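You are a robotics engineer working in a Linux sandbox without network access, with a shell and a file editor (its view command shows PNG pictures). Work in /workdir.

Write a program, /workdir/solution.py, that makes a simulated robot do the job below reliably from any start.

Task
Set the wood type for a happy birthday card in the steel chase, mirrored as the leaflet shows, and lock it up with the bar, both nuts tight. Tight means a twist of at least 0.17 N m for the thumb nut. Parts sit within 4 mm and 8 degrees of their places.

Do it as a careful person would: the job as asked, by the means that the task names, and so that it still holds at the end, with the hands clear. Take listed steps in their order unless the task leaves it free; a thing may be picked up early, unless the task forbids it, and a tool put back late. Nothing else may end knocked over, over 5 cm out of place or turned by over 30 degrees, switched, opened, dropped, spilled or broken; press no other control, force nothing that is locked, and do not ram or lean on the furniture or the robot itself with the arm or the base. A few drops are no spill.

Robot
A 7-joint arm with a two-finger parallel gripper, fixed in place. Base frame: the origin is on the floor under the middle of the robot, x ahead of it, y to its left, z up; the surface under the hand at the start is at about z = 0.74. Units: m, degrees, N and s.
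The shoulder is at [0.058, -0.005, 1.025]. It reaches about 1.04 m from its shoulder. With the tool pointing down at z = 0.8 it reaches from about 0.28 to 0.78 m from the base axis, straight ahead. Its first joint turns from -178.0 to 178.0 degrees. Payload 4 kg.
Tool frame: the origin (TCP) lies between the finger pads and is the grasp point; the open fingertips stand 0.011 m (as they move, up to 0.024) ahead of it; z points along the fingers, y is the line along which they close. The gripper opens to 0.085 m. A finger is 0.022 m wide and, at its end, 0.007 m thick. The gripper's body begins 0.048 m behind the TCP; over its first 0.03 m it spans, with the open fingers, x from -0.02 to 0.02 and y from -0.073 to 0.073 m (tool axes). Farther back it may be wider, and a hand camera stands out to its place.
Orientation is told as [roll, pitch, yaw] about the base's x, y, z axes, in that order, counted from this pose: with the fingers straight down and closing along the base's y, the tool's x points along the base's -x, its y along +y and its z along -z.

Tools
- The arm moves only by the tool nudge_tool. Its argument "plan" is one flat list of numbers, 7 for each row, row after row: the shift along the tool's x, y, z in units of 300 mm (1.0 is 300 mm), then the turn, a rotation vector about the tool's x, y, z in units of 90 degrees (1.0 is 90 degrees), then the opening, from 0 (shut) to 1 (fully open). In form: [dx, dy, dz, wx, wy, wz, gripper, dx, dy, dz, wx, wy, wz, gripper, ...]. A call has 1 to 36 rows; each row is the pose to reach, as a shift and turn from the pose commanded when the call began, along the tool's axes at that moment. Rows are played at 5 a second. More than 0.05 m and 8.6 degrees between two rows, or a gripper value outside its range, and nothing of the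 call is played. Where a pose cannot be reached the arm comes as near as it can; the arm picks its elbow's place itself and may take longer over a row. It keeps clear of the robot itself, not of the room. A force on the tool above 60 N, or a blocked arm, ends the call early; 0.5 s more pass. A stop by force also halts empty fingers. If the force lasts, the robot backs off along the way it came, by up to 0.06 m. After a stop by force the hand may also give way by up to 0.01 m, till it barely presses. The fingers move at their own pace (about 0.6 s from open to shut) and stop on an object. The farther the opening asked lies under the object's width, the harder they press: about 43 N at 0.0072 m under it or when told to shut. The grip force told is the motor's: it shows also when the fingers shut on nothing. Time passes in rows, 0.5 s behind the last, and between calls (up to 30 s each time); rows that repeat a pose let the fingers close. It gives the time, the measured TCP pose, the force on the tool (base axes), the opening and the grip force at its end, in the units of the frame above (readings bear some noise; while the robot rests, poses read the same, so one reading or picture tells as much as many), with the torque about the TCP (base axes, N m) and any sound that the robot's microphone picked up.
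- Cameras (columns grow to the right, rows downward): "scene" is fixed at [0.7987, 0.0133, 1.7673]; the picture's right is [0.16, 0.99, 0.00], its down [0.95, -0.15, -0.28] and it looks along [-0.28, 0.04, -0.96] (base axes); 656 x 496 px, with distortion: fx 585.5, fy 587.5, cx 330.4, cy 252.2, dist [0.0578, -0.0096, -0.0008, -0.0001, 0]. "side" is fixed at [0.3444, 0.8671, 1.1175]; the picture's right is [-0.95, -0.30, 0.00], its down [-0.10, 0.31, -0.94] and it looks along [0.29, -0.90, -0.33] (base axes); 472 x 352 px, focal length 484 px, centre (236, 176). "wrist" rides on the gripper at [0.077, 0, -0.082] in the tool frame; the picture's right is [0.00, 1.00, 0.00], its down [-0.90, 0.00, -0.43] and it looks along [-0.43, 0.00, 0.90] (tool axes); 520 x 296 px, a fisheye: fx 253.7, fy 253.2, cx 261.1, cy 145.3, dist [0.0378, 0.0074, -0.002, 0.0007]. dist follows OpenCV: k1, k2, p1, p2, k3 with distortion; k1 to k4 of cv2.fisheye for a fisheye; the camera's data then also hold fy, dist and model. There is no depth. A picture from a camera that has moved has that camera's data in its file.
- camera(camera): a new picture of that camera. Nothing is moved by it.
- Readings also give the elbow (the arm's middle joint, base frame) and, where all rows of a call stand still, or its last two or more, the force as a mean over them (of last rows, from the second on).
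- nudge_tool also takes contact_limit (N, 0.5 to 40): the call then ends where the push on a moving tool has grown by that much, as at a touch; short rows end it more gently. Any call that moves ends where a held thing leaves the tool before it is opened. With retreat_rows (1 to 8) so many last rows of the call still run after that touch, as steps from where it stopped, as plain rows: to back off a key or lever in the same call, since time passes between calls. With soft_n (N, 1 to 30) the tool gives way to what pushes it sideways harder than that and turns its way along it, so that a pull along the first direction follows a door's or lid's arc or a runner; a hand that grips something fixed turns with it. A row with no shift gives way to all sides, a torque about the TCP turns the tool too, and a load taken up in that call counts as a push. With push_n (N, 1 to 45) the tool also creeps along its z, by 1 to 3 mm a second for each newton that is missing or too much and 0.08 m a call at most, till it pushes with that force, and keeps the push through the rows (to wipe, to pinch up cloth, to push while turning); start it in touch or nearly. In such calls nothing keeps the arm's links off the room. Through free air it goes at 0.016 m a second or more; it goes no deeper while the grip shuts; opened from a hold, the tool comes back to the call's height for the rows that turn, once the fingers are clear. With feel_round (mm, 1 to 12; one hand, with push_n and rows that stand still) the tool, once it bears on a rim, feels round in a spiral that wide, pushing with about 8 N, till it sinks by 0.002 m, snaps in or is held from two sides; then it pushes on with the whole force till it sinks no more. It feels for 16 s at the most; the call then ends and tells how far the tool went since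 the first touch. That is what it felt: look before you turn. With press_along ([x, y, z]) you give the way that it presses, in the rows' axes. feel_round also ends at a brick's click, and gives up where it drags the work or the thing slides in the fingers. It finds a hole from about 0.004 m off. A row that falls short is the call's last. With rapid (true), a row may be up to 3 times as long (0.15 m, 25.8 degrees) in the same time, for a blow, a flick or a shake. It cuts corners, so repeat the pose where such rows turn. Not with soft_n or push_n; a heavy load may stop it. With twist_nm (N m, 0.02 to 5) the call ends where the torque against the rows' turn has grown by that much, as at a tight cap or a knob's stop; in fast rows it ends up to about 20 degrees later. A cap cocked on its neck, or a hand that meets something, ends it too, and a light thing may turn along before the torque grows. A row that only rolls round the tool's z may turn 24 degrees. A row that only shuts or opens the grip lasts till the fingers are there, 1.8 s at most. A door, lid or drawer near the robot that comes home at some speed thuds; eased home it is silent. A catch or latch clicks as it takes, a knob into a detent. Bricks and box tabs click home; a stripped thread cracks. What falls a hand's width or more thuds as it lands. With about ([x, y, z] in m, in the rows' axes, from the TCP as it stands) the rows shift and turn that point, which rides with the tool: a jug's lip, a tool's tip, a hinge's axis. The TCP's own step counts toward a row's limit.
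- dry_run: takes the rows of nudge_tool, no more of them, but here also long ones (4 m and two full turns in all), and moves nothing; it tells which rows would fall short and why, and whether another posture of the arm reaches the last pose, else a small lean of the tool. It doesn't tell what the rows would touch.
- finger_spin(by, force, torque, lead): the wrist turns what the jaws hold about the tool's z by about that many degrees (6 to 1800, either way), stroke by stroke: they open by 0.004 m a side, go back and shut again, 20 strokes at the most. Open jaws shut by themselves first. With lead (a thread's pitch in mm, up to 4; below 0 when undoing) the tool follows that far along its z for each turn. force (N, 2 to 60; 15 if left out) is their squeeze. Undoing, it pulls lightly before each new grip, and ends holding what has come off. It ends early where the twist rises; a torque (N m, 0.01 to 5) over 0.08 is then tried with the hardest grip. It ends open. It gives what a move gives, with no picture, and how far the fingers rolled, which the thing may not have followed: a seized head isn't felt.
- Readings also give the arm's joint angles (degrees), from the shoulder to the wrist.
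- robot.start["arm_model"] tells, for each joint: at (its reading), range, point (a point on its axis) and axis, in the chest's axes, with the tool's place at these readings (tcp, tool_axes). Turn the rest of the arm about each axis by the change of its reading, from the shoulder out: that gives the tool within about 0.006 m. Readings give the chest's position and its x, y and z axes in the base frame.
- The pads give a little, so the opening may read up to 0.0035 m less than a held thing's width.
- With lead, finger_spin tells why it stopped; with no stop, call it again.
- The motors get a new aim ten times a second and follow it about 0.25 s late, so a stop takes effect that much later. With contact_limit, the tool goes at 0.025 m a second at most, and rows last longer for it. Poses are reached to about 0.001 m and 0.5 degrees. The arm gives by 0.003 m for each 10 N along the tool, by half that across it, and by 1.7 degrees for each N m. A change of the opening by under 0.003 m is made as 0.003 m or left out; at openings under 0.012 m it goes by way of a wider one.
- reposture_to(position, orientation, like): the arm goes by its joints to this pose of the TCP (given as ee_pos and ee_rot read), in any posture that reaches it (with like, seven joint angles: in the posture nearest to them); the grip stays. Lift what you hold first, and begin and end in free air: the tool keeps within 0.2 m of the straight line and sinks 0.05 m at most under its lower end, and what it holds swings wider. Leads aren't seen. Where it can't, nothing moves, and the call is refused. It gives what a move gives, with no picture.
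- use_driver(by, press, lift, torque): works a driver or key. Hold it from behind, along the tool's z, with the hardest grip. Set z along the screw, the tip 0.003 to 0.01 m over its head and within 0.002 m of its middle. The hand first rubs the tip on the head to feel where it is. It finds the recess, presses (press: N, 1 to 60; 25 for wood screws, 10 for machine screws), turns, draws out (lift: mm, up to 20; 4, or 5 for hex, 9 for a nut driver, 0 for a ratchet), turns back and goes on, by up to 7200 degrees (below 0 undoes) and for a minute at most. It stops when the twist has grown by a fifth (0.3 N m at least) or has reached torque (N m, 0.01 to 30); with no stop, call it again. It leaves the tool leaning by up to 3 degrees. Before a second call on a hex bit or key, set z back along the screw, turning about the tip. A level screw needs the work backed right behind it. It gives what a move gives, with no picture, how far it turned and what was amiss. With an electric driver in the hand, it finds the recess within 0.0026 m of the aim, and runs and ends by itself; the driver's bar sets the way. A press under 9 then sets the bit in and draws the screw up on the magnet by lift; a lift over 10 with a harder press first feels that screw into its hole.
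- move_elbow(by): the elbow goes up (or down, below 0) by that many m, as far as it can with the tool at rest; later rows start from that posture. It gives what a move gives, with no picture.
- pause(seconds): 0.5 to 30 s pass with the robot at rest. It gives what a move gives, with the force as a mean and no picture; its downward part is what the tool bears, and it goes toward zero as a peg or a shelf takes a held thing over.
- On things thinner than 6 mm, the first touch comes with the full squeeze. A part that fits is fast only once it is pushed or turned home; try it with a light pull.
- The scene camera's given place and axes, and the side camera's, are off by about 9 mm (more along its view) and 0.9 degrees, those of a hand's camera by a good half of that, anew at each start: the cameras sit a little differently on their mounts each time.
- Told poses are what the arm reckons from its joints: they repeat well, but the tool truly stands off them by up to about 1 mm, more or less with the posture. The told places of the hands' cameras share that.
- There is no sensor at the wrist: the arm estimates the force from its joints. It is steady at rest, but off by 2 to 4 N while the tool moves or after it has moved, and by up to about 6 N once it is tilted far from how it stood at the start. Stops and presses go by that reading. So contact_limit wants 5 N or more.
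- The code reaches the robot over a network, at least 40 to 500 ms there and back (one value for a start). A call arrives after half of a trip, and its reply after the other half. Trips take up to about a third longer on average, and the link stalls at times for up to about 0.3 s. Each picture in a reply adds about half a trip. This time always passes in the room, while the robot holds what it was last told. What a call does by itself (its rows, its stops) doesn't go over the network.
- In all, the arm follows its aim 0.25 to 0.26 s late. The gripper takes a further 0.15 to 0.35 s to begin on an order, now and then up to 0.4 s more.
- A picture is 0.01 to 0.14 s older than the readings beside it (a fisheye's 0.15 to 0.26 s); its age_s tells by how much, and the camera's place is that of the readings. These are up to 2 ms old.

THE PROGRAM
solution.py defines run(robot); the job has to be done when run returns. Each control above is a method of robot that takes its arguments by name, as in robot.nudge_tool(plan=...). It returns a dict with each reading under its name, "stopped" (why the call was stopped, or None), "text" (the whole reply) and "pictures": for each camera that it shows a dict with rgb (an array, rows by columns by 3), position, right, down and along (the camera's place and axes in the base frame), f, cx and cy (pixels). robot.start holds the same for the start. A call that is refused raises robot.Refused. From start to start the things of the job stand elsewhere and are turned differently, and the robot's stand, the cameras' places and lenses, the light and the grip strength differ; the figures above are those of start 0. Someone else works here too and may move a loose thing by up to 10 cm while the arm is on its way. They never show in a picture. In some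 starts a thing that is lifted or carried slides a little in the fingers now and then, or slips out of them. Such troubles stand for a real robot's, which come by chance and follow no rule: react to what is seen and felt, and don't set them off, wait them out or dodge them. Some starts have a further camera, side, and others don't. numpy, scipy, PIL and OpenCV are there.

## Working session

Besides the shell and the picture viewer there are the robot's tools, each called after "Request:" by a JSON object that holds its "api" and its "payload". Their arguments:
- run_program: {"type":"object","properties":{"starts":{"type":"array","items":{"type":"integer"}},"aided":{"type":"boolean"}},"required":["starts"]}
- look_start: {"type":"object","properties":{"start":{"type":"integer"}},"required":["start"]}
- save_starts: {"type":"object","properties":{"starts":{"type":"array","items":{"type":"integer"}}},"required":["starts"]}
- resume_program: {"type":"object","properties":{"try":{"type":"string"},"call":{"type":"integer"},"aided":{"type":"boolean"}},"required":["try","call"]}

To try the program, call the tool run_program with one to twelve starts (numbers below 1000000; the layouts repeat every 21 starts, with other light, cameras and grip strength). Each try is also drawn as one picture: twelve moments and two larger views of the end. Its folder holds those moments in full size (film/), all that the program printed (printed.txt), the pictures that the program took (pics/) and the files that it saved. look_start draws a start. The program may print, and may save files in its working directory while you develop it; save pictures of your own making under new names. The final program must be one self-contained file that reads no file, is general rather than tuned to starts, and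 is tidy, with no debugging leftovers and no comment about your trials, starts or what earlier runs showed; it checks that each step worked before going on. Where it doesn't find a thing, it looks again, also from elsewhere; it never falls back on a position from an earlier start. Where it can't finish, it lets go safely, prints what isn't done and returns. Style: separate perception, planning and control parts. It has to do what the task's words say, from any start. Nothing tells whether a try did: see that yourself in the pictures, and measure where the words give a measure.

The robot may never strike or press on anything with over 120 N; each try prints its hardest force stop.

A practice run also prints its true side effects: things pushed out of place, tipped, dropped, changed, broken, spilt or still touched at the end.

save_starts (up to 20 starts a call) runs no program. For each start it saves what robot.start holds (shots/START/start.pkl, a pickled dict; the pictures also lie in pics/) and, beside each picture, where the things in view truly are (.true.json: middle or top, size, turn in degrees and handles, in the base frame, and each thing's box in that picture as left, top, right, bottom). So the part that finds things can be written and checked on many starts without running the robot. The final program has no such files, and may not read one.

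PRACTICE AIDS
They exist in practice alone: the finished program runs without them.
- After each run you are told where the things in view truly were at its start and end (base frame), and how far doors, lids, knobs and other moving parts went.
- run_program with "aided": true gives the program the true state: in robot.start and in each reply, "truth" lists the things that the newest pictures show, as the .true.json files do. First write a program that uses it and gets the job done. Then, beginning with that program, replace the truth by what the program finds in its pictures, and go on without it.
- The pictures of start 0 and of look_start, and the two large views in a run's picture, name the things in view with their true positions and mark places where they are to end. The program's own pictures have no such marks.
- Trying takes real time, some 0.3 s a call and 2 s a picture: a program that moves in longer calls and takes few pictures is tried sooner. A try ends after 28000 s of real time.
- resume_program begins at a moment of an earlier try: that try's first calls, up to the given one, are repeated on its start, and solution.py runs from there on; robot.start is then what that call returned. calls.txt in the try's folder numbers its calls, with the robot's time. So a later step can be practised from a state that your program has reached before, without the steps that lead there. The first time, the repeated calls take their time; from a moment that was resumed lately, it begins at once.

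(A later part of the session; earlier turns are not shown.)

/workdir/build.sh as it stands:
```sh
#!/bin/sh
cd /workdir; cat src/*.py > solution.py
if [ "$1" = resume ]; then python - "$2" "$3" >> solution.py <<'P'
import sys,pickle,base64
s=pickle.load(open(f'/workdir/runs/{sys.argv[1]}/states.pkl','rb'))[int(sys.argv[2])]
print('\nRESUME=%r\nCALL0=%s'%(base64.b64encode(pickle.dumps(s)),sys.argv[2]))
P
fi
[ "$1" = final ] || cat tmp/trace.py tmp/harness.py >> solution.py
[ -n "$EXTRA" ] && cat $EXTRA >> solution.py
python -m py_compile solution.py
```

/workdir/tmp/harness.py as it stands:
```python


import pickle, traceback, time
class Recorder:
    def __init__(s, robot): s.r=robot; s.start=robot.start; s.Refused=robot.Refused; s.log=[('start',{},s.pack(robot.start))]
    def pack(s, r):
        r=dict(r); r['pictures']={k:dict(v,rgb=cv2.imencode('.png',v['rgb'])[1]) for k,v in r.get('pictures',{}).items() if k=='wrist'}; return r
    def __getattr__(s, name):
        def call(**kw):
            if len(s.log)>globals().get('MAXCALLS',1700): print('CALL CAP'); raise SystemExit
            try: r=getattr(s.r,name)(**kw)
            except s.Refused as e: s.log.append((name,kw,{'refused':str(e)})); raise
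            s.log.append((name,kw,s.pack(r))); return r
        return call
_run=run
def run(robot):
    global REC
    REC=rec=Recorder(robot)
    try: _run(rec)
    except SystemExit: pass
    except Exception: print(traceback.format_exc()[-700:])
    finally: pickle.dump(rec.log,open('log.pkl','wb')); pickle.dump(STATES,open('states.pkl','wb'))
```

```bash
cd /workdir && sed -n 300,570p src/60_job.py
```

```text
            def too_high():
                if not arm.grips(grasp.width):
                    raise Trouble("it left the fingers")
                return (place.local((arm.pose @ arm.load.pose).p)[2] - slot.let_go) / MM

            (self.slide_into_row if slot.row else self.lower_onto_pins)(slot, hand_at)
            if slot.shape is NUT and too_high() < -1.5:
                slid_down += 1
            elif too_high() < 1.8:
                self.release(part, grasp, place.shifted(slot.let_go * UP * (slot.shape is NUT)) @ way_round)
                return self.check_place(part, slot)
            self.lift(part, grasp)
            if slid_down == 2:
                break
        if slot.shape is NUT:  # its thread starts from one face only
            self.turn_over(part, grasp)
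        raise Trouble("it does not go in")

    def check_place(self, part, slot):
        bench, view = self.bench, self.arm.look()
        bench.follow_chase([view])
        if not bench.confirm(part, [view]):
            bench.forget(part)
        if part not in bench.things or not is_in_place(part, slot, bench.chase):
            raise Trouble("it does not sit in its place")

    def slide_into_row(self, slot, hand_at):
        """Down beside its place, over to the spacer, down along it, and up against the row; then it eases off."""
        arm, depth = self.arm, slot.let_go / MM
        beside, along, against = (ROW_GAP, 1.5 * slot.row), 2.0 if slot.first else 1.0, -0.4 * slot.row
        if (arm.move(hand_at(*beside, 27), pace=0.01)
                or arm.move(hand_at(*beside, 12.8), pace=0.004, contact_limit=8)
                or arm.move(*(hand_at(along, against, z) for z in (12.8, depth)), pace=0.002, contact_limit=10)):
            return
        arm.move(hand_at(-0.6, against, depth), hand_at(-0.6, against, depth), hand_at(0.6, 0.3 * slot.row, depth),
                 pace=0.002, contact_limit=14)

    def lower_onto_pins(self, slot, hand_at):
        """Straight down. The bar first comes in from the front, and so pushes the type up to the spacer."""
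        arm = self.arm
        way = [(-6.5, 28), (-6.5, 18.4), (0.7, 18.4), (0, 18.4)] if slot.shape is BAR else [(0, 13)]
        if not arm.move(*(hand_at(0, y, z) for y, z in way), pace=0.004, rest=1, contact_limit=10):
            arm.move(hand_at(0, 0, -0.5), pace=0.002, contact_limit=6 if slot.shape is NUT else 8)

    def turn_over(self, nut, grasp):
        """Puts down the nut that is held, stands it on its rim, takes it anew and lays it on its other face."""
        arm, bench = self.arm, self.bench
        plan = plan_turning_over(nut, grasp, bench)
        if not plan:
            raise Trouble("there is no room to turn it over")
        self.deliver(nut, grasp, plan[1])
        place = Pose([*nut.pose.p[:2], plan[0].p[2]], plan[0].R)
        flat, on_rim, aloft = (swing_about(place, height * MM) for height in (5.3, 12.3, 20))
        self.scout.travel(hover(flat[0], grasp.open, None, bench))
        for approach in (flat[:1], on_rim[::-1]):
            if arm.move(*approach, pace=0.005, contact_limit=10):
                raise Trouble("the hand met something")
            self.take_nut()
            arm.move(*aloft, pace=0.005)
            arm.move(on_rim[-1], pace=0.002, contact_limit=6)
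            arm.grip(NUT_OPEN)

    def tighten(self, nut, slot):
        """Turns a nut down its stud, stroke by stroke, until it stands the twist asked for; False if it never does."""
        arm, bench = self.arm, self.bench

        def ready():
            seat = (bench.chase.pose @ slot.pose).p
            tips = max(nut.pose.p[2] + 2 * MM, seat[2] + 5 * MM)
            return hand_pose([*seat[:2], tips + fingertip(NUT_WIDTH)], bearing(seat) + np.pi + STROKE / 2)

        arm.asked = NUT_OPEN
        self.scout.travel(hover(ready(), NUT_OPEN, None, bench))
        felt = 0
        for stroke in range(MOST_STROKES):
            view = arm.look()
            bench.follow_chase([view])
            seat = bench.chase.pose @ slot.pose
            if not bench.gauge(nut, seat, view):
                raise Trouble("it is not seen on its stud")
            if arm.move(ready(), pace=0.005, contact_limit=8):
                raise Trouble("the hand met something")
            if seat.local(nut.pose.p)[2] > (1.2 if stroke < 10 else 2.5) * MM:
                self.take_nut()
                arm.roll(STROKE, 14 * DEG, MM)
                turned = STROKE
            else:
                felt, turned = self.feel_for_twist(felt)
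            arm.grip(NUT_OPEN)
            if felt >= TIMES_FELT:
                arm.rise(bench.table + CARRY_HEIGHT)
                return True
            arm.roll(-turned, 20 * DEG)
        return False

    def take_off(self, nut, grasp):
        """Lifts a nut that only spins on its stud off that, and turns it over."""
        self.pick(nut, grasp)
        self.turn_over(nut, grasp)
        raise Trouble("it does not get tight")

    def take_nut(self):
        self.arm.grip(0)
        if not self.arm.grips(NUT_WIDTH):
            self.arm.grip(NUT_OPEN)
            raise Trouble("the grip missed")

    def feel_for_twist(self, felt, steps=32):
        """One slow stroke, which counts on how often the nut has stood the twist; tells that and how far it went.

        The arm's reading drifts as it moves, so a twist is measured by how much it drops when the fingers open.
        """
        arm = self.arm
        idle = arm.twist
        self.take_nut()
        for step in range(1, steps + 1):
            arm.roll(STROKE / steps, 10 * DEG, 0.7 * MM / steps)
            held = arm.twist
            if held - idle > 0.15:
                arm.grip(NUT_OPEN)
                idle = arm.twist
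                felt += held - idle > TIGHT
                if felt >= TIMES_FELT:
                    break
                self.take_nut()
        return felt, STROKE * step / steps


# =============================================================================
# Control: the job
# =============================================================================

MOST_STEPS, MOST_SETBACKS = 150, 7


class Job:
    """Fills the slots in their order, and looks again whenever a step has not worked."""

    def __init__(self, robot):
        self.arm, self.bench, self.slots = Arm(robot), Bench(), forme()
        self.scout = Scout(self.arm, self.bench, self.slots)
        self.setter = Setter(self.arm, self.bench, self.scout)
        self.tight, self.in_hand, self.last_place = set(), (None, None), self.arm.pose.p

    def occupant(self, slot):
        return next((t for t in self.bench.all(slot.shape) if is_in_place(t, slot, self.bench.chase)), None)

    def seated(self):
        return [self.occupant(slot) for slot in self.slots]

    def to_do(self):
        if not self.bench.all(CHASE):
            return self.slots
        return [slot for slot in self.slots if not self.occupant(slot) or slot.shape is NUT and slot not in self.tight]

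    def fill(self, slot):
        """Brings a slot one move nearer to being done."""
        bench, setter = self.bench, self.setter
        earlier = self.slots[:self.slots.index(slot)]
        done = [self.occupant(other) for other in earlier]
        bench.fast = done if slot.shape is NUT else done[:1]
        nut = self.occupant(slot)
        if nut and setter.tighten(nut, slot):
            bench.fast.append(nut)
            return self.tight.add(slot)
        if nut:
            return self.handle(setter.take_off, nut, plan_resting(nut, 0, bench)[:1])
        for other, thing in zip(earlier, done):
            if slot.row and other.row == slot.row:
                thing.pose = bench.chase.pose @ other.pose  # where this block is about to push it
        movable = [thing for thing in bench.things if thing.shape not in FIXTURES and thing not in bench.fast]
        seated = self.seated()
        blocking = [thing for thing in movable if bench.in_chase(thing) and thing not in seated]
        blocking += in_the_way(slot, [thing for thing in movable if thing not in done + blocking], bench)
        parts = [thing for thing in blocking if thing.shape is slot.shape][:1]
        for thing in blocking:
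            if thing not in parts:
                return self.make_room([thing, *neighbours(thing, movable, bench)])
        parts = parts or [thing for thing in bench.all(slot.shape) if thing not in seated]
        if not parts:
            return self.scout.search(slot.shape, self.last_place)
        for part in parts:
            plan = plan_setting(part, slot, bench)
            if plan:
                return self.handle(setter.set_in, part, plan, slot)
        for part in parts:
            plan = plan_staging(part, slot, bench)
            if plan:
                return self.handle(setter.shift, part, plan)
        plan = plan_dragging(parts[0], bench)
        if plan:
            return self.handle(setter.drag, parts[0], plan)
        return self.make_room(blocking + neighbours(parts[0], movable, bench))

    def make_room(self, things):
        """Takes the first of these things that can be gripped out of the way, and sees what it has left behind."""
        for thing in things:
            plan = plan_resting(thing, thing.side, self.bench)
            if plan:
                self.handle(self.setter.shift, thing, plan)
                return self.scout.look_again(self.last_place)
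        raise Trouble("the hand has no room")

    def handle(self, action, part, plan, *more):
        self.in_hand, self.last_place, self.scout.examined = (part, plan[0]), part.pose.p, []
        action(part, *plan, *more)

    def empty_hand(self):
        if self.arm.load:
            self.setter.park(*self.in_hand)
        self.arm.rise(self.bench.table + CARRY_HEIGHT)

    def recover(self, afresh):
        bench, place = self.bench, self.arm.pose.p
        self.empty_hand()
        part, self.in_hand = self.in_hand[0], (None, None)
        if part in bench.things and (part.side or not isinstance(part.shape, Block)) and part not in self.seated():
            self.scout.reexamine(part)
        if afresh or not bench.all(CHASE):
            self.scout.get_bearings()
        else:
            self.scout.look_again(place)

    def work(self):
        """Returns why the job was given up, or None once it is done."""
        setbacks, inspected, due = Counter(), False, self.scout.get_bearings
        for _ in range(MOST_STEPS):
            slot = next(iter(self.to_do()), None)
            try:
                if due:
                    due()
                    due = None
                elif self.slots[-1] in self.tight:
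                    self.bench.fast = self.bench.all(NUT)
                    self.scout.inspect()
                    return "it does not look right" if self.to_do() else None
                elif slot.shape in (BAR, NUT) and not self.occupant(slot) and not inspected:
                    self.scout.inspect()
                    inspected = True
                else:
                    inspected = False
                    self.fill(slot)
            except Exception as trouble:  # whatever went wrong, the hand is emptied and the work looked at again
                setbacks[slot] += 1
                if setbacks[slot] > MOST_SETBACKS:
                    return str(trouble)
                afresh = type(trouble) is not Trouble or due == self.scout.get_bearings or setbacks[slot] % 3 == 0
                due = functools.partial(self.recover, afresh)
        return "it takes too many moves"

    def stand_back(self):
        """Leaves the hand empty, open and well above the work."""
        try:
            self.empty_hand()
        except Trouble:
            self.arm.move(self.arm.aim.shifted(-0.3 * UP), pace=0.004, contact_limit=6)
            self.arm.grip(self.arm.opening + 0.01)
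            self.arm.load = None
        self.arm.rise(self.bench.table + 0.12)
        self.arm.grip(MAX_OPENING)


def run(robot):
    job = Job(robot)
    reason = job.work()
    job.stand_back()
    if reason:
        print(f"Stopped ({reason}). Not done: {', '.join(slot.name for slot in job.to_do())}.")
    else:
        print("The type is set and locked up, and both nuts are tight.")
```

```bash
cd /workdir && cp -r src tmp/src_040 && ./build.sh final && wc -l solution.py && grep -n "truth\|open(\|pickle\|print(" solution.py
```

```text
2253 solution.py
1362:    def open(self):
2251:        print(f"Stopped ({reason}). Not done: {', '.join(slot.name for slot in job.to_do())}.")
2253:        print("The type is set and locked up, and both nuts are tight.")
```

Request:
{"api": "run_program", "payload": {"starts": [20020,20021,20022,20023,20024,20025,20026,20027,20028,20029,20030,20033]}}

```text
start 20020: the program ran to its end; ended at 1325 s after 726 calls; force stops 0; side effects: none; picture: runs/041_start20020/film.png
truly, at the start (base frame, m): type chase middle [0.587, 0.092, 0.751], turned -87.0 degrees; daisy block middle [0.65, 0.427, 0.757], turned -87.0 degrees; letter h block middle [0.59, 0.323, 0.757], turned -89.0 degrees; letter a block middle [0.65, 0.375, 0.757], turned -92.0 degrees; letter p block middle [0.59, 0.427, 0.757], turned -93.0 degrees; letter p block middle [0.642, -0.238, 0.757], turned -103.0 degrees; letter y block middle [0.65, 0.323, 0.757], turned -90.0 degrees; daisy block middle [0.661, -0.135, 0.757], turned -100.0 degrees; letter b block middle [0.583, -0.227, 0.757], turned -102.0 degrees; letter i block middle [0.7, 0.316, 0.757], turned -31.0 degrees; letter r block middle [0.601, -0.125, 0.757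], turned -99.0 degrees; letter t block middle [0.71, 0.375, 0.757], turned -93.0 degrees; letter h block middle [0.651, -0.186, 0.757], turned -98.0 degrees; letter d block middle [0.59, 0.375, 0.757], turned -91.0 degrees; letter a block middle [0.592, -0.176, 0.757], turned -97.0 degrees; letter y block middle [0.72, -0.146, 0.757], turned -101.0 degrees
truly, at the end (base frame, m): type chase middle [0.586, 0.092, 0.751], turned -87.0 degrees; daisy block middle [0.617, 0.162, 0.758], turned -87.0 degrees; letter h block middle [0.622, 0.052, 0.758], turned -87.0 degrees; letter a block middle [0.621, 0.073, 0.758], turned -87.0 degrees; letter p block middle [0.619, 0.116, 0.758], turned -87.0 degrees; letter p block middle [0.62, 0.095, 0.758], turned -87.0 degrees; letter y block middle [0.618, 0.138, 0.758], turned -87.0 degrees; daisy block middle [0.623, 0.026, 0.758], turned 93.0 degrees; letter b block middle [0.571, 0.021, 0.758], turned -87.0 degrees; letter i block middle [0.569, 0.038, 0.758], turned -87.0 degrees; letter r block middle [0.569, 0.056, 0.758], turned -87.0 degrees; letter t block middle [0.568, 0.077, 0.758], turned -87.0 degrees; letter h block middle [0.567, 0.099, 0.758], turned -87.0 degrees; letter d block middle [0.566, 0.12, 0.758], turned -87.0 degrees; letter a block middle [0.565, 0.142, 0.758], turned -87.0 degrees; letter y block middle [0.564, 0.163, 0.758], turned -87.0 degrees
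The type is set and locked up, and both nuts are tight.

start 20021: the program ran to its end; ended at 1327 s after 753 calls; force stops 0; side effects: none; picture: runs/041_start20021/film.png
truly, at the start (base frame, m): type chase middle [0.542, 0.014, 0.751], turned -82.0 degrees; daisy block middle [0.65, 0.327, 0.757], turned -87.0 degrees; letter h block middle [0.59, 0.223, 0.757], turned -89.0 degrees; letter a block middle [0.65, 0.275, 0.757], turned -92.0 degrees; letter p block middle [0.59, 0.327, 0.757], turned -93.0 degrees; letter p block middle [0.649, -0.334, 0.757], turned -91.0 degrees; letter y block middle [0.65, 0.223, 0.757], turned -90.0 degrees; daisy block middle [0.63, -0.215, 0.757], turned -3.0 degrees; letter b block middle [0.59, -0.322, 0.757], turned -78.0 degrees; letter i block middle [0.71, 0.223, 0.757], turned -91.0 degrees; letter r block middle [0.586, -0.231, 0.757], turned -87.0 degrees; letter t block middle [0.71, 0.275, 0.757], turned -93.0 degrees; letter h block middle [0.647, -0.282, 0.757], turned -86.0 degrees; letter d block middle [0.59, 0.275, 0.757], turned -91.0 degrees; letter a block middle [0.587, -0.283, 0.757], turned -85.0 degrees; letter y block middle [0.709, -0.237, 0.757], turned 111.0 degrees
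truly, at the end (base frame, m): type chase middle [0.544, 0.015, 0.751], turned -82.0 degrees; daisy block middle [0.568, 0.087, 0.758], turned -82.0 degrees; letter h block middle [0.582, -0.023, 0.758], turned -83.0 degrees; letter a block middle [0.58, -0.001, 0.758], turned -83.0 degrees; letter p block middle [0.574, 0.041, 0.758], turned -83.0 degrees; letter p block middle [0.577, 0.02, 0.758], turned -83.0 degrees; letter y block middle [0.571, 0.063, 0.758], turned -82.0 degrees; daisy block middle [0.586, -0.047, 0.758], turned 97.0 degrees; letter b block middle [0.534, -0.059, 0.758], turned -82.0 degrees; letter i block middle [0.531, -0.04, 0.758], turned -83.0 degrees; letter r block middle [0.529, -0.023, 0.758], turned -83.0 degrees; letter t block middle [0.526, -0.002, 0.758], turned -83.0 degrees; letter h block middle [0.524, 0.019, 0.758], turned -83.0 degrees; letter d block middle [0.521, 0.041, 0.758], turned -83.0 degrees; letter a block middle [0.518, 0.062, 0.758], turned -83.0 degrees; letter y block middle [0.516, 0.083, 0.758], turned -82.0 degrees
The type is set and locked up, and both nuts are tight.

start 20022: the program ran to its end; ended at 1222 s after 696 calls; force stops 0; side effects: none; picture: runs/041_start20022/film.png
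truly, at the start (base frame, m): type chase middle [0.517, -0.03, 0.751], turned -42.0 degrees; daisy block middle [0.65, 0.277, 0.757], turned -87.0 degrees; letter h block middle [0.59, 0.173, 0.757], turned -89.0 degrees; letter a block middle [0.65, 0.225, 0.757], turned -92.0 degrees; letter p block middle [0.59, 0.277, 0.757], turned -93.0 degrees; letter p block middle [0.715, -0.38, 0.757], turned -46.0 degrees; letter y block middle [0.65, 0.173, 0.757], turned -90.0 degrees; daisy block middle [0.648, -0.297, 0.757], turned -79.0 degrees; letter b block middle [0.641, -0.42, 0.757], turned 110.0 degrees; letter i block middle [0.774, 0.177, 0.746], turned 178.0 degrees; letter r block middle [0.59, -0.309, 0.757], turned -78.0 degrees; letter t block middle [0.71, 0.225, 0.757], turned -93.0 degrees; letter h block middle [0.659, -0.348, 0.757], turned -77.0 degrees; letter d block middle [0.59, 0.225, 0.757], turned -91.0 degrees; letter a block middle [0.6, -0.36, 0.757], turned -76.0 degrees; letter y block middle [0.707, -0.285, 0.757], turned -80.0 degrees
truly, at the end (base frame, m): type chase middle [0.517, -0.03, 0.751], turned -42.0 degrees; daisy block middle [0.489, 0.042, 0.758], turned -42.0 degrees; letter h block middle [0.571, -0.033, 0.758], turned -42.0 degrees; letter a block middle [0.555, -0.019, 0.758], turned -42.0 degrees; letter p block middle [0.523, 0.01, 0.758], turned -42.0 degrees; letter p block middle [0.539, -0.004, 0.758], turned -42.0 degrees; letter y block middle [0.507, 0.025, 0.758], turned -42.0 degrees; daisy block middle [0.59, -0.05, 0.758], turned -42.0 degrees; letter b block middle [0.557, -0.092, 0.758], turned -42.0 degrees; letter i block middle [0.543, -0.08, 0.758], turned -42.0 degrees; letter r block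 middle [0.53, -0.068, 0.758], turned -42.0 degrees; letter t block middle [0.515, -0.054, 0.758], turned -42.0 degrees; letter h block middle [0.499, -0.039, 0.758], turned -42.0 degrees; letter d block middle [0.483, -0.024, 0.758], turned -42.0 degrees; letter a block middle [0.467, -0.01, 0.758], turned -42.0 degrees; letter y block middle [0.451, 0.004, 0.758], turned -42.0 degrees
The type is set and locked up, and both nuts are tight.

start 20023: the program ran to its end; ended at 1731 s after 997 calls; force stops 0; side effects: none; picture: runs/041_start20023/film.png
truly, at the start (base frame, m): type chase middle [0.519, 0.05, 0.751], turned -65.0 degrees; daisy block middle [0.65, 0.377, 0.757], turned -87.0 degrees; letter h block middle [0.59, 0.273, 0.757], turned -89.0 degrees; letter a block middle [0.65, 0.325, 0.757], turned -92.0 degrees; letter p block middle [0.59, 0.377, 0.757], turned -93.0 degrees; letter p block middle [0.664, -0.282, 0.757], turned 11.0 degrees; letter y block middle [0.65, 0.273, 0.757], turned -90.0 degrees; daisy block middle [0.65, -0.173, 0.757], turned -90.0 degrees; letter b block middle [0.649, -0.229, 0.757], turned -41.0 degrees; letter i block middle [0.71, 0.273, 0.757], turned -91.0 degrees; letter r block middle [0.59, -0.173, 0.757], turned -89.0 degrees; letter t block middle [0.71, 0.325, 0.757], turned -93.0 degrees; letter h block middle [0.713, -0.272, 0.757], turned -63.0 degrees; letter d block middle [0.59, 0.325, 0.757], turned -91.0 degrees; letter a block middle [0.59, -0.225, 0.757], turned -87.0 degrees; letter y block middle [0.773, -0.133, 0.752], turned 86.0 degrees
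truly, at the end (base frame, m): type chase middle [0.519, 0.05, 0.751], turned -65.0 degrees; daisy block middle [0.521, 0.127, 0.758], turned 115.0 degrees; letter h block middle [0.568, 0.026, 0.758], turned -65.0 degrees; letter a block middle [0.481, 0.088, 0.758], turned -65.0 degrees; letter p block middle [0.549, 0.065, 0.758], turned -65.0 degrees; letter p block middle [0.54, 0.085, 0.758], turned -65.0 degrees; letter y block middle [0.531, 0.104, 0.758], turned -65.0 degrees; daisy block middle [0.578, 0.003, 0.758], turned 115.0 degrees; letter b block middle [0.532, -0.022, 0.758], turned -65.0 degrees; letter i block middle [0.524, -0.006, 0.758], turned -65.0 degrees; letter r block middle [0.517, 0.01, 0.758], turned -65.0 degrees; letter t block middle [0.508, 0.029, 0.758], turned -65.0 degrees; letter h block middle [0.499, 0.049, 0.758], turned -65.0 degrees; letter d block middle [0.49, 0.068, 0.758], turned -65.0 degrees; letter a block middle [0.559, 0.046, 0.758], turned -65.0 degrees; letter y block middle [0.471, 0.107, 0.758], turned -65.0 degrees
The type is set and locked up, and both nuts are tight.

start 20024: the program ran to its end; ended at 1185 s after 763 calls; force stops 0; side effects: none; picture: runs/041_start20024/film.png
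truly, at the start (base frame, m): type chase middle [0.524, 0.145, 0.751], turned 10.0 degrees; daisy block middle [0.65, 0.427, 0.757], turned -87.0 degrees; letter h block middle [0.59, 0.323, 0.757], turned -89.0 degrees; letter a block middle [0.65, 0.375, 0.757], turned -92.0 degrees; letter p block middle [0.59, 0.427, 0.757], turned -93.0 degrees; letter p block middle [0.716, -0.235, 0.757], turned -109.0 degrees; letter y block middle [0.538, 0.278, 0.752], turned -156.0 degrees; daisy block middle [0.65, -0.123, 0.757], turned -90.0 degrees; letter b block middle [0.575, -0.224, 0.757], turned -107.0 degrees; letter i block middle [0.642, 0.254, 0.746], turned -146.0 degrees; letter r block middle [0.573, -0.15, 0.757], turned -16.0 degrees; letter t block middle [0.71, 0.375, 0.757], turned -93.0 degrees; letter h block middle [0.623, -0.17, 0.757], turned -136.0 degrees; letter d block middle [0.729, 0.326, 0.757], turned 160.0 degrees; letter a block middle [0.628, -0.062, 0.752], turned -86.0 degrees; letter y block middle [0.728, -0.111, 0.757], turned -155.0 degrees
truly, at the end (base frame, m): type chase middle [0.524, 0.145, 0.751], turned 10.0 degrees; daisy block middle [0.45, 0.166, 0.758], turned -170.0 degrees; letter h block middle [0.559, 0.185, 0.758], turned 10.0 degrees; letter a block middle [0.538, 0.181, 0.758], turned 10.0 degrees; letter p block middle [0.496, 0.174, 0.758], turned 10.0 degrees; letter p block middle [0.517, 0.178, 0.758], turned 10.0 degrees; letter y block middle [0.456, 0.114, 0.758], turned 10.0 degrees; daisy block middle [0.584, 0.19, 0.758], turned 10.0 degrees; letter b block middle [0.597, 0.138, 0.758], turned 10.0 degrees; letter i block middle [0.579, 0.135, 0.758], turned 10.0 degrees; letter r block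 middle [0.562, 0.132, 0.758], turned 10.0 degrees; letter t block middle [0.541, 0.128, 0.758], turned 10.0 degrees; letter h block middle [0.52, 0.124, 0.758], turned 10.0 degrees; letter d block middle [0.499, 0.12, 0.758], turned 10.0 degrees; letter a block middle [0.477, 0.117, 0.758], turned 10.0 degrees; letter y block middle [0.475, 0.17, 0.758], turned 10.0 degrees
The type is set and locked up, and both nuts are tight.

start 20025: the program ran to its end; ended at 1135 s after 727 calls; force stops 0; side effects: none; picture: runs/041_start20025/film.png
truly, at the start (base frame, m): type chase middle [0.536, 0.008, 0.751], turned -90.0 degrees; daisy block middle [0.6, 0.327, 0.757], turned -87.0 degrees; letter h block middle [0.54, 0.223, 0.757], turned -89.0 degrees; letter a block middle [0.6, 0.275, 0.757], turned -92.0 degrees; letter p block middle [0.54, 0.327, 0.757], turned -93.0 degrees; letter p block middle [0.6, -0.327, 0.757], turned -93.0 degrees; letter y block middle [0.6, 0.223, 0.757], turned -90.0 degrees; daisy block middle [0.6, -0.223, 0.757], turned -90.0 degrees; letter b block middle [0.54, -0.327, 0.757], turned -92.0 degrees; letter i block middle [0.671, 0.226, 0.757], turned -24.0 degrees; letter r block middle [0.54, -0.223, 0.757], turned -89.0 degrees; letter t block middle [0.67, 0.276, 0.757], turned -103.0 degrees; letter h block middle [0.6, -0.275, 0.757], turned -88.0 degrees; letter d block middle [0.54, 0.275, 0.757], turned -91.0 degrees; letter a block middle [0.54, -0.275, 0.757], turned -87.0 degrees; letter y block middle [0.67, -0.208, 0.757], turned -31.0 degrees
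truly, at the end (base frame, m): type chase middle [0.536, 0.008, 0.751], turned -91.0 degrees; daisy block middle [0.571, 0.077, 0.758], turned 89.0 degrees; letter h block middle [0.569, -0.034, 0.758], turned -91.0 degrees; letter a block middle [0.518, 0.059, 0.758], turned -90.0 degrees; letter p block middle [0.57, 0.009, 0.758], turned -91.0 degrees; letter p block middle [0.57, 0.031, 0.758], turned -91.0 degrees; letter y block middle [0.57, 0.052, 0.758], turned -91.0 degrees; daisy block middle [0.569, -0.059, 0.758], turned 89.0 degrees; letter b block middle [0.517, -0.062, 0.758], turned -90.0 degrees; letter i block middle [0.517, -0.044, 0.758], turned -90.0 degrees; letter r block middle [0.517, -0.027, 0.758], turned -90.0 degrees; letter t block middle [0.517, -0.006, 0.758], turned -90.0 degrees; letter h block middle [0.518, 0.016, 0.758], turned -90.0 degrees; letter d block middle [0.518, 0.038, 0.758], turned -90.0 degrees; letter a block middle [0.57, -0.012, 0.758], turned -91.0 degrees; letter y block middle [0.518, 0.081, 0.758], turned -90.0 degrees
The type is set and locked up, and both nuts are tight.

start 20026: the program ran to its end; ended at 1166 s after 693 calls; force stops 0; side effects: none; picture: runs/041_start20026/film.png
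truly, at the start (base frame, m): type chase middle [0.518, 0.055, 0.751], turned -172.0 degrees; daisy block middle [0.65, 0.427, 0.757], turned -87.0 degrees; letter h block middle [0.59, 0.323, 0.757], turned -89.0 degrees; letter a block middle [0.65, 0.375, 0.757], turned -92.0 degrees; letter p block middle [0.581, 0.444, 0.757], turned 9.0 degrees; letter p block middle [0.645, -0.237, 0.757], turned -102.0 degrees; letter y block middle [0.65, 0.323, 0.757], turned -90.0 degrees; daisy block middle [0.66, -0.135, 0.757], turned -99.0 degrees; letter b block middle [0.585, -0.228, 0.757], turned -101.0 degrees; letter i block middle [0.71, 0.323, 0.757], turned -91.0 degrees; letter r block middle [0.718, -0.24, 0.757], turned -21.0 degrees; letter t block middle [0.71, 0.375, 0.757], turned -93.0 degrees; letter h block middle [0.653, -0.186, 0.757], turned -97.0 degrees; letter d block middle [0.575, 0.381, 0.757], turned -152.0 degrees; letter a block middle [0.593, -0.177, 0.757], turned -96.0 degrees; letter y block middle [0.72, -0.144, 0.757], turned -100.0 degrees
truly, at the end (base frame, m): type chase middle [0.519, 0.053, 0.751], turned -173.0 degrees; daisy block middle [0.591, 0.028, 0.758], turned 7.0 degrees; letter h block middle [0.481, 0.015, 0.758], turned 7.0 degrees; letter a block middle [0.503, 0.018, 0.758], turned -173.0 degrees; letter p block middle [0.524, 0.02, 0.758], turned -173.0 degrees; letter p block middle [0.545, 0.023, 0.758], turned -173.0 degrees; letter y block middle [0.567, 0.025, 0.758], turned -173.0 degrees; daisy block middle [0.456, 0.012, 0.758], turned 7.0 degrees; letter b block middle [0.446, 0.064, 0.758], turned -174.0 degrees; letter i block middle [0.464, 0.066, 0.758], turned -173.0 degrees; letter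 r block middle [0.481, 0.068, 0.758], turned -173.0 degrees; letter t block middle [0.503, 0.071, 0.758], turned -173.0 degrees; letter h block middle [0.524, 0.073, 0.758], turned 7.0 degrees; letter d block middle [0.545, 0.076, 0.758], turned -173.0 degrees; letter a block middle [0.567, 0.078, 0.758], turned -173.0 degrees; letter y block middle [0.588, 0.081, 0.758], turned -173.0 degrees
The type is set and locked up, and both nuts are tight.

start 20027: the program ran to its end; ended at 1090 s after 703 calls; force stops 0; side effects: none; picture: runs/041_start20027/film.png
truly, at the start (base frame, m): type chase middle [0.603, 0.072, 0.751], turned -91.0 degrees; daisy block middle [0.65, 0.377, 0.757], turned -87.0 degrees; letter h block middle [0.59, 0.273, 0.757], turned -89.0 degrees; letter a block middle [0.65, 0.325, 0.757], turned -92.0 degrees; letter p block middle [0.59, 0.377, 0.757], turned -93.0 degrees; letter p block middle [0.644, -0.271, 0.757], turned -97.0 degrees; letter y block middle [0.65, 0.273, 0.757], turned -90.0 degrees; daisy block middle [0.651, -0.168, 0.757], turned -94.0 degrees; letter b block middle [0.584, -0.267, 0.757], turned -96.0 degrees; letter i block middle [0.726, 0.255, 0.757], turned -62.0 degrees; letter r block middle [0.704, -0.287, 0.757], turned -103.0 degrees; letter t block middle [0.71, 0.325, 0.757], turned -93.0 degrees; letter h block middle [0.648, -0.22, 0.757], turned -92.0 degrees; letter d block middle [0.59, 0.325, 0.757], turned -91.0 degrees; letter a block middle [0.588, -0.215, 0.757], turned -91.0 degrees; letter y block middle [0.771, -0.184, 0.752], turned 149.0 degrees
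truly, at the end (base frame, m): type chase middle [0.603, 0.072, 0.751], turned -91.0 degrees; daisy block middle [0.638, 0.14, 0.758], turned 89.0 degrees; letter h block middle [0.636, 0.029, 0.758], turned -91.0 degrees; letter a block middle [0.636, 0.051, 0.758], turned -91.0 degrees; letter p block middle [0.637, 0.094, 0.758], turned -91.0 degrees; letter p block middle [0.637, 0.072, 0.758], turned -91.0 degrees; letter y block middle [0.637, 0.115, 0.758], turned -91.0 degrees; daisy block middle [0.636, 0.003, 0.758], turned 89.0 degrees; letter b block middle [0.583, 0.002, 0.758], turned -91.0 degrees; letter i block middle [0.583, 0.02, 0.758], turned -91.0 degrees; letter r block middle [0.584, 0.037, 0.758], turned -91.0 degrees; letter t block middle [0.584, 0.058, 0.758], turned -91.0 degrees; letter h block middle [0.584, 0.08, 0.758], turned -91.0 degrees; letter d block middle [0.585, 0.101, 0.758], turned -91.0 degrees; letter a block middle [0.585, 0.123, 0.758], turned -91.0 degrees; letter y block middle [0.586, 0.144, 0.758], turned -91.0 degrees
The type is set and locked up, and both nuts are tight.

start 20028: the program ran to its end; ended at 1357 s after 602 calls; force stops 0; side effects: none; picture: runs/041_start20028/film.png
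truly, at the start (base frame, m): type chase middle [0.601, -0.048, 0.751], turned -91.0 degrees; daisy block middle [0.65, 0.277, 0.757], turned -87.0 degrees; letter h block middle [0.587, 0.182, 0.757], turned -173.0 degrees; letter a block middle [0.65, 0.225, 0.757], turned -92.0 degrees; letter p block middle [0.59, 0.277, 0.757], turned -93.0 degrees; letter p block middle [0.65, -0.377, 0.757], turned -93.0 degrees; letter y block middle [0.65, 0.173, 0.757], turned -90.0 degrees; daisy block middle [0.655, -0.322, 0.757], turned -132.0 degrees; letter b block middle [0.59, -0.377, 0.757], turned -92.0 degrees; letter i block middle [0.71, 0.173, 0.757], turned -91.0 degrees; letter r block middle [0.59, -0.273, 0.757], turned -89.0 degrees; letter t block middle [0.696, 0.235, 0.757], turned -179.0 degrees; letter h block middle [0.717, -0.371, 0.757], turned 131.0 degrees; letter d block middle [0.59, 0.225, 0.757], turned -91.0 degrees; letter a block middle [0.59, -0.325, 0.757], turned -87.0 degrees; letter y block middle [0.722, -0.274, 0.757], turned 78.0 degrees
truly, at the end (base frame, m): type chase middle [0.601, -0.048, 0.751], turned -91.0 degrees; daisy block middle [0.636, 0.02, 0.758], turned -91.0 degrees; letter h block middle [0.634, -0.091, 0.758], turned 89.0 degrees; letter a block middle [0.634, -0.069, 0.758], turned -91.0 degrees; letter p block middle [0.635, -0.048, 0.758], turned -91.0 degrees; letter p block middle [0.635, -0.026, 0.758], turned -91.0 degrees; letter y block middle [0.635, -0.005, 0.758], turned -91.0 degrees; daisy block middle [0.634, -0.116, 0.758], turned 90.0 degrees; letter b block middle [0.581, -0.119, 0.758], turned -91.0 degrees; letter i block middle [0.581, -0.101, 0.758], turned -91.0 degrees; letter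 r block middle [0.581, -0.084, 0.758], turned -91.0 degrees; letter t block middle [0.581, -0.062, 0.758], turned -90.0 degrees; letter h block middle [0.58, -0.041, 0.758], turned -90.0 degrees; letter d block middle [0.581, -0.019, 0.758], turned -90.0 degrees; letter a block middle [0.581, 0.002, 0.758], turned -90.0 degrees; letter y block middle [0.582, 0.024, 0.758], turned -90.0 degrees
Stopped (the hand has no room). Not done: the bar, the left nut, the right nut.

start 20029: the program ran to its end; ended at 1095 s after 566 calls; force stops 0; side effects: none; picture: runs/041_start20029/film.png
truly, at the start (base frame, m): type chase middle [0.524, -0.051, 0.751], turned 161.0 degrees; daisy block middle [0.655, 0.242, 0.757], turned -159.0 degrees; letter h block middle [0.59, 0.123, 0.757], turned -89.0 degrees; letter a block middle [0.65, 0.175, 0.757], turned -92.0 degrees; letter p block middle [0.59, 0.227, 0.757], turned -93.0 degrees; letter p block middle [0.7, -0.452, 0.757], turned -3.0 degrees; letter y block middle [0.648, 0.109, 0.757], turned 148.0 degrees; daisy block middle [0.659, -0.338, 0.757], turned -102.0 degrees; letter b block middle [0.578, -0.427, 0.757], turned -104.0 degrees; letter i block middle [0.729, 0.124, 0.757], turned 164.0 degrees; letter r block middle [0.587, -0.331, 0.757], turned -122.0 degrees; letter t block middle [0.71, 0.175, 0.757], turned -93.0 degrees; letter h block middle [0.648, -0.389, 0.757], turned -100.0 degrees; letter d block middle [0.59, 0.175, 0.757], turned -91.0 degrees; letter a block middle [0.589, -0.376, 0.757], turned -99.0 degrees; letter y block middle [0.718, -0.351, 0.757], turned -103.0 degrees
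truly, at the end (base frame, m): type chase middle [0.524, -0.052, 0.751], turned 161.0 degrees; daisy block middle [0.578, -0.106, 0.758], turned 161.0 degrees; letter h block middle [0.474, -0.07, 0.758], turned -19.0 degrees; letter a block middle [0.494, -0.077, 0.758], turned 161.0 degrees; letter p block middle [0.514, -0.084, 0.758], turned 161.0 degrees; letter p block middle [0.534, -0.091, 0.758], turned 161.0 degrees; letter y block middle [0.555, -0.098, 0.758], turned 161.0 degrees; daisy block middle [0.45, -0.062, 0.758], turned -19.0 degrees; letter b block middle [0.464, -0.011, 0.758], turned 161.0 degrees; letter i block middle [0.481, -0.016, 0.758], turned 161.0 degrees; letter r block middle [0.497, -0.022, 0.758], turned 161.0 degrees; letter t block middle [0.517, -0.029, 0.758], turned 161.0 degrees; letter h block middle [0.537, -0.036, 0.758], turned -19.0 degrees; letter d block middle [0.558, -0.044, 0.758], turned 161.0 degrees; letter a block middle [0.578, -0.051, 0.758], turned 161.0 degrees; letter y block middle [0.598, -0.058, 0.758], turned 161.0 degrees
The type is set and locked up, and both nuts are tight.

start 20030: the program ran to its end; ended at 1094 s after 703 calls; force stops 0; side effects: none; picture: runs/041_start20030/film.png
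truly, at the start (base frame, m): type chase middle [0.528, 0.01, 0.751], turned -94.0 degrees; daisy block middle [0.6, 0.327, 0.757], turned -87.0 degrees; letter h block middle [0.54, 0.223, 0.757], turned -89.0 degrees; letter a block middle [0.6, 0.275, 0.757], turned -92.0 degrees; letter p block middle [0.525, 0.319, 0.757], turned -11.0 degrees; letter p block middle [0.6, -0.327, 0.757], turned -93.0 degrees; letter y block middle [0.589, 0.205, 0.757], turned -63.0 degrees; daisy block middle [0.6, -0.223, 0.757], turned -90.0 degrees; letter b block middle [0.54, -0.327, 0.757], turned -92.0 degrees; letter i block middle [0.66, 0.223, 0.757], turned -91.0 degrees; letter r block middle [0.662, -0.34, 0.757], turned -24.0 degrees; letter t block middle [0.66, 0.275, 0.757], turned -93.0 degrees; letter h block middle [0.6, -0.275, 0.757], turned -88.0 degrees; letter d block middle [0.54, 0.275, 0.757], turned -91.0 degrees; letter a block middle [0.54, -0.275, 0.757], turned -87.0 degrees; letter y block middle [0.66, -0.223, 0.757], turned -91.0 degrees
truly, at the end (base frame, m): type chase middle [0.53, 0.01, 0.751], turned -95.0 degrees; daisy block middle [0.57, 0.076, 0.758], turned 85.0 degrees; letter h block middle [0.56, -0.035, 0.758], turned 85.0 degrees; letter a block middle [0.562, -0.013, 0.758], turned -95.0 degrees; letter p block middle [0.565, 0.03, 0.758], turned -95.0 degrees; letter p block middle [0.564, 0.008, 0.758], turned -95.0 degrees; letter y block middle [0.517, 0.084, 0.758], turned -95.0 degrees; daisy block middle [0.557, -0.059, 0.758], turned 85.0 degrees; letter b block middle [0.504, -0.06, 0.758], turned -95.0 degrees; letter i block middle [0.506, -0.041, 0.758], turned -95.0 degrees; letter r block middle [0.508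, -0.023, 0.758], turned -95.0 degrees; letter t block middle [0.51, -0.002, 0.758], turned -95.0 degrees; letter h block middle [0.512, 0.019, 0.758], turned -95.0 degrees; letter d block middle [0.514, 0.041, 0.758], turned -95.0 degrees; letter a block middle [0.515, 0.062, 0.758], turned -95.0 degrees; letter y block middle [0.567, 0.051, 0.758], turned -95.0 degrees
The type is set and locked up, and both nuts are tight.

start 20033: the program ran to its end; ended at 1017 s after 626 calls; force stops 0; side effects: none; picture: runs/041_start20033/film.png
truly, at the start (base frame, m): type chase middle [0.591, 0.052, 0.751], turned -89.0 degrees; daisy block middle [0.65, 0.377, 0.757], turned -87.0 degrees; letter h block middle [0.576, 0.266, 0.757], turned 44.0 degrees; letter a block middle [0.65, 0.325, 0.757], turned -92.0 degrees; letter p block middle [0.59, 0.377, 0.757], turned -93.0 degrees; letter p block middle [0.65, -0.277, 0.757], turned -93.0 degrees; letter y block middle [0.65, 0.273, 0.757], turned -90.0 degrees; daisy block middle [0.65, -0.173, 0.757], turned -90.0 degrees; letter b block middle [0.729, -0.272, 0.757], turned -7.0 degrees; letter i block middle [0.71, 0.273, 0.757], turned -91.0 degrees; letter r block middle [0.59, -0.173, 0.757], turned -89.0 degrees; letter t block middle [0.71, 0.325, 0.757], turned -93.0 degrees; letter h block middle [0.65, -0.225, 0.757], turned -88.0 degrees; letter d block middle [0.59, 0.325, 0.757], turned -91.0 degrees; letter a block middle [0.586, -0.247, 0.757], turned -88.0 degrees; letter y block middle [0.705, -0.101, 0.752], turned 80.0 degrees
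truly, at the end (base frame, m): type chase middle [0.591, 0.052, 0.751], turned -89.0 degrees; daisy block middle [0.623, 0.121, 0.758], turned 91.0 degrees; letter h block middle [0.625, 0.011, 0.758], turned -89.0 degrees; letter a block middle [0.625, 0.032, 0.758], turned -89.0 degrees; letter p block middle [0.625, 0.054, 0.758], turned -89.0 degrees; letter p block middle [0.624, 0.075, 0.758], turned -89.0 degrees; letter y block middle [0.624, 0.097, 0.758], turned -89.0 degrees; daisy block middle [0.626, -0.014, 0.758], turned 91.0 degrees; letter b block middle [0.573, -0.019, 0.758], turned -88.0 degrees; letter i block middle [0.572, -0.001, 0.758], turned -89.0 degrees; letter r block middle [0.572, 0.016, 0.758], turned -89.0 degrees; letter t block middle [0.572, 0.037, 0.758], turned -89.0 degrees; letter h block middle [0.571, 0.059, 0.758], turned -89.0 degrees; letter d block middle [0.571, 0.081, 0.758], turned -89.0 degrees; letter a block middle [0.57, 0.102, 0.758], turned -89.0 degrees; letter y block middle [0.57, 0.124, 0.758], turned -89.0 degrees
The type is set and locked up, and both nuts are tight.
```

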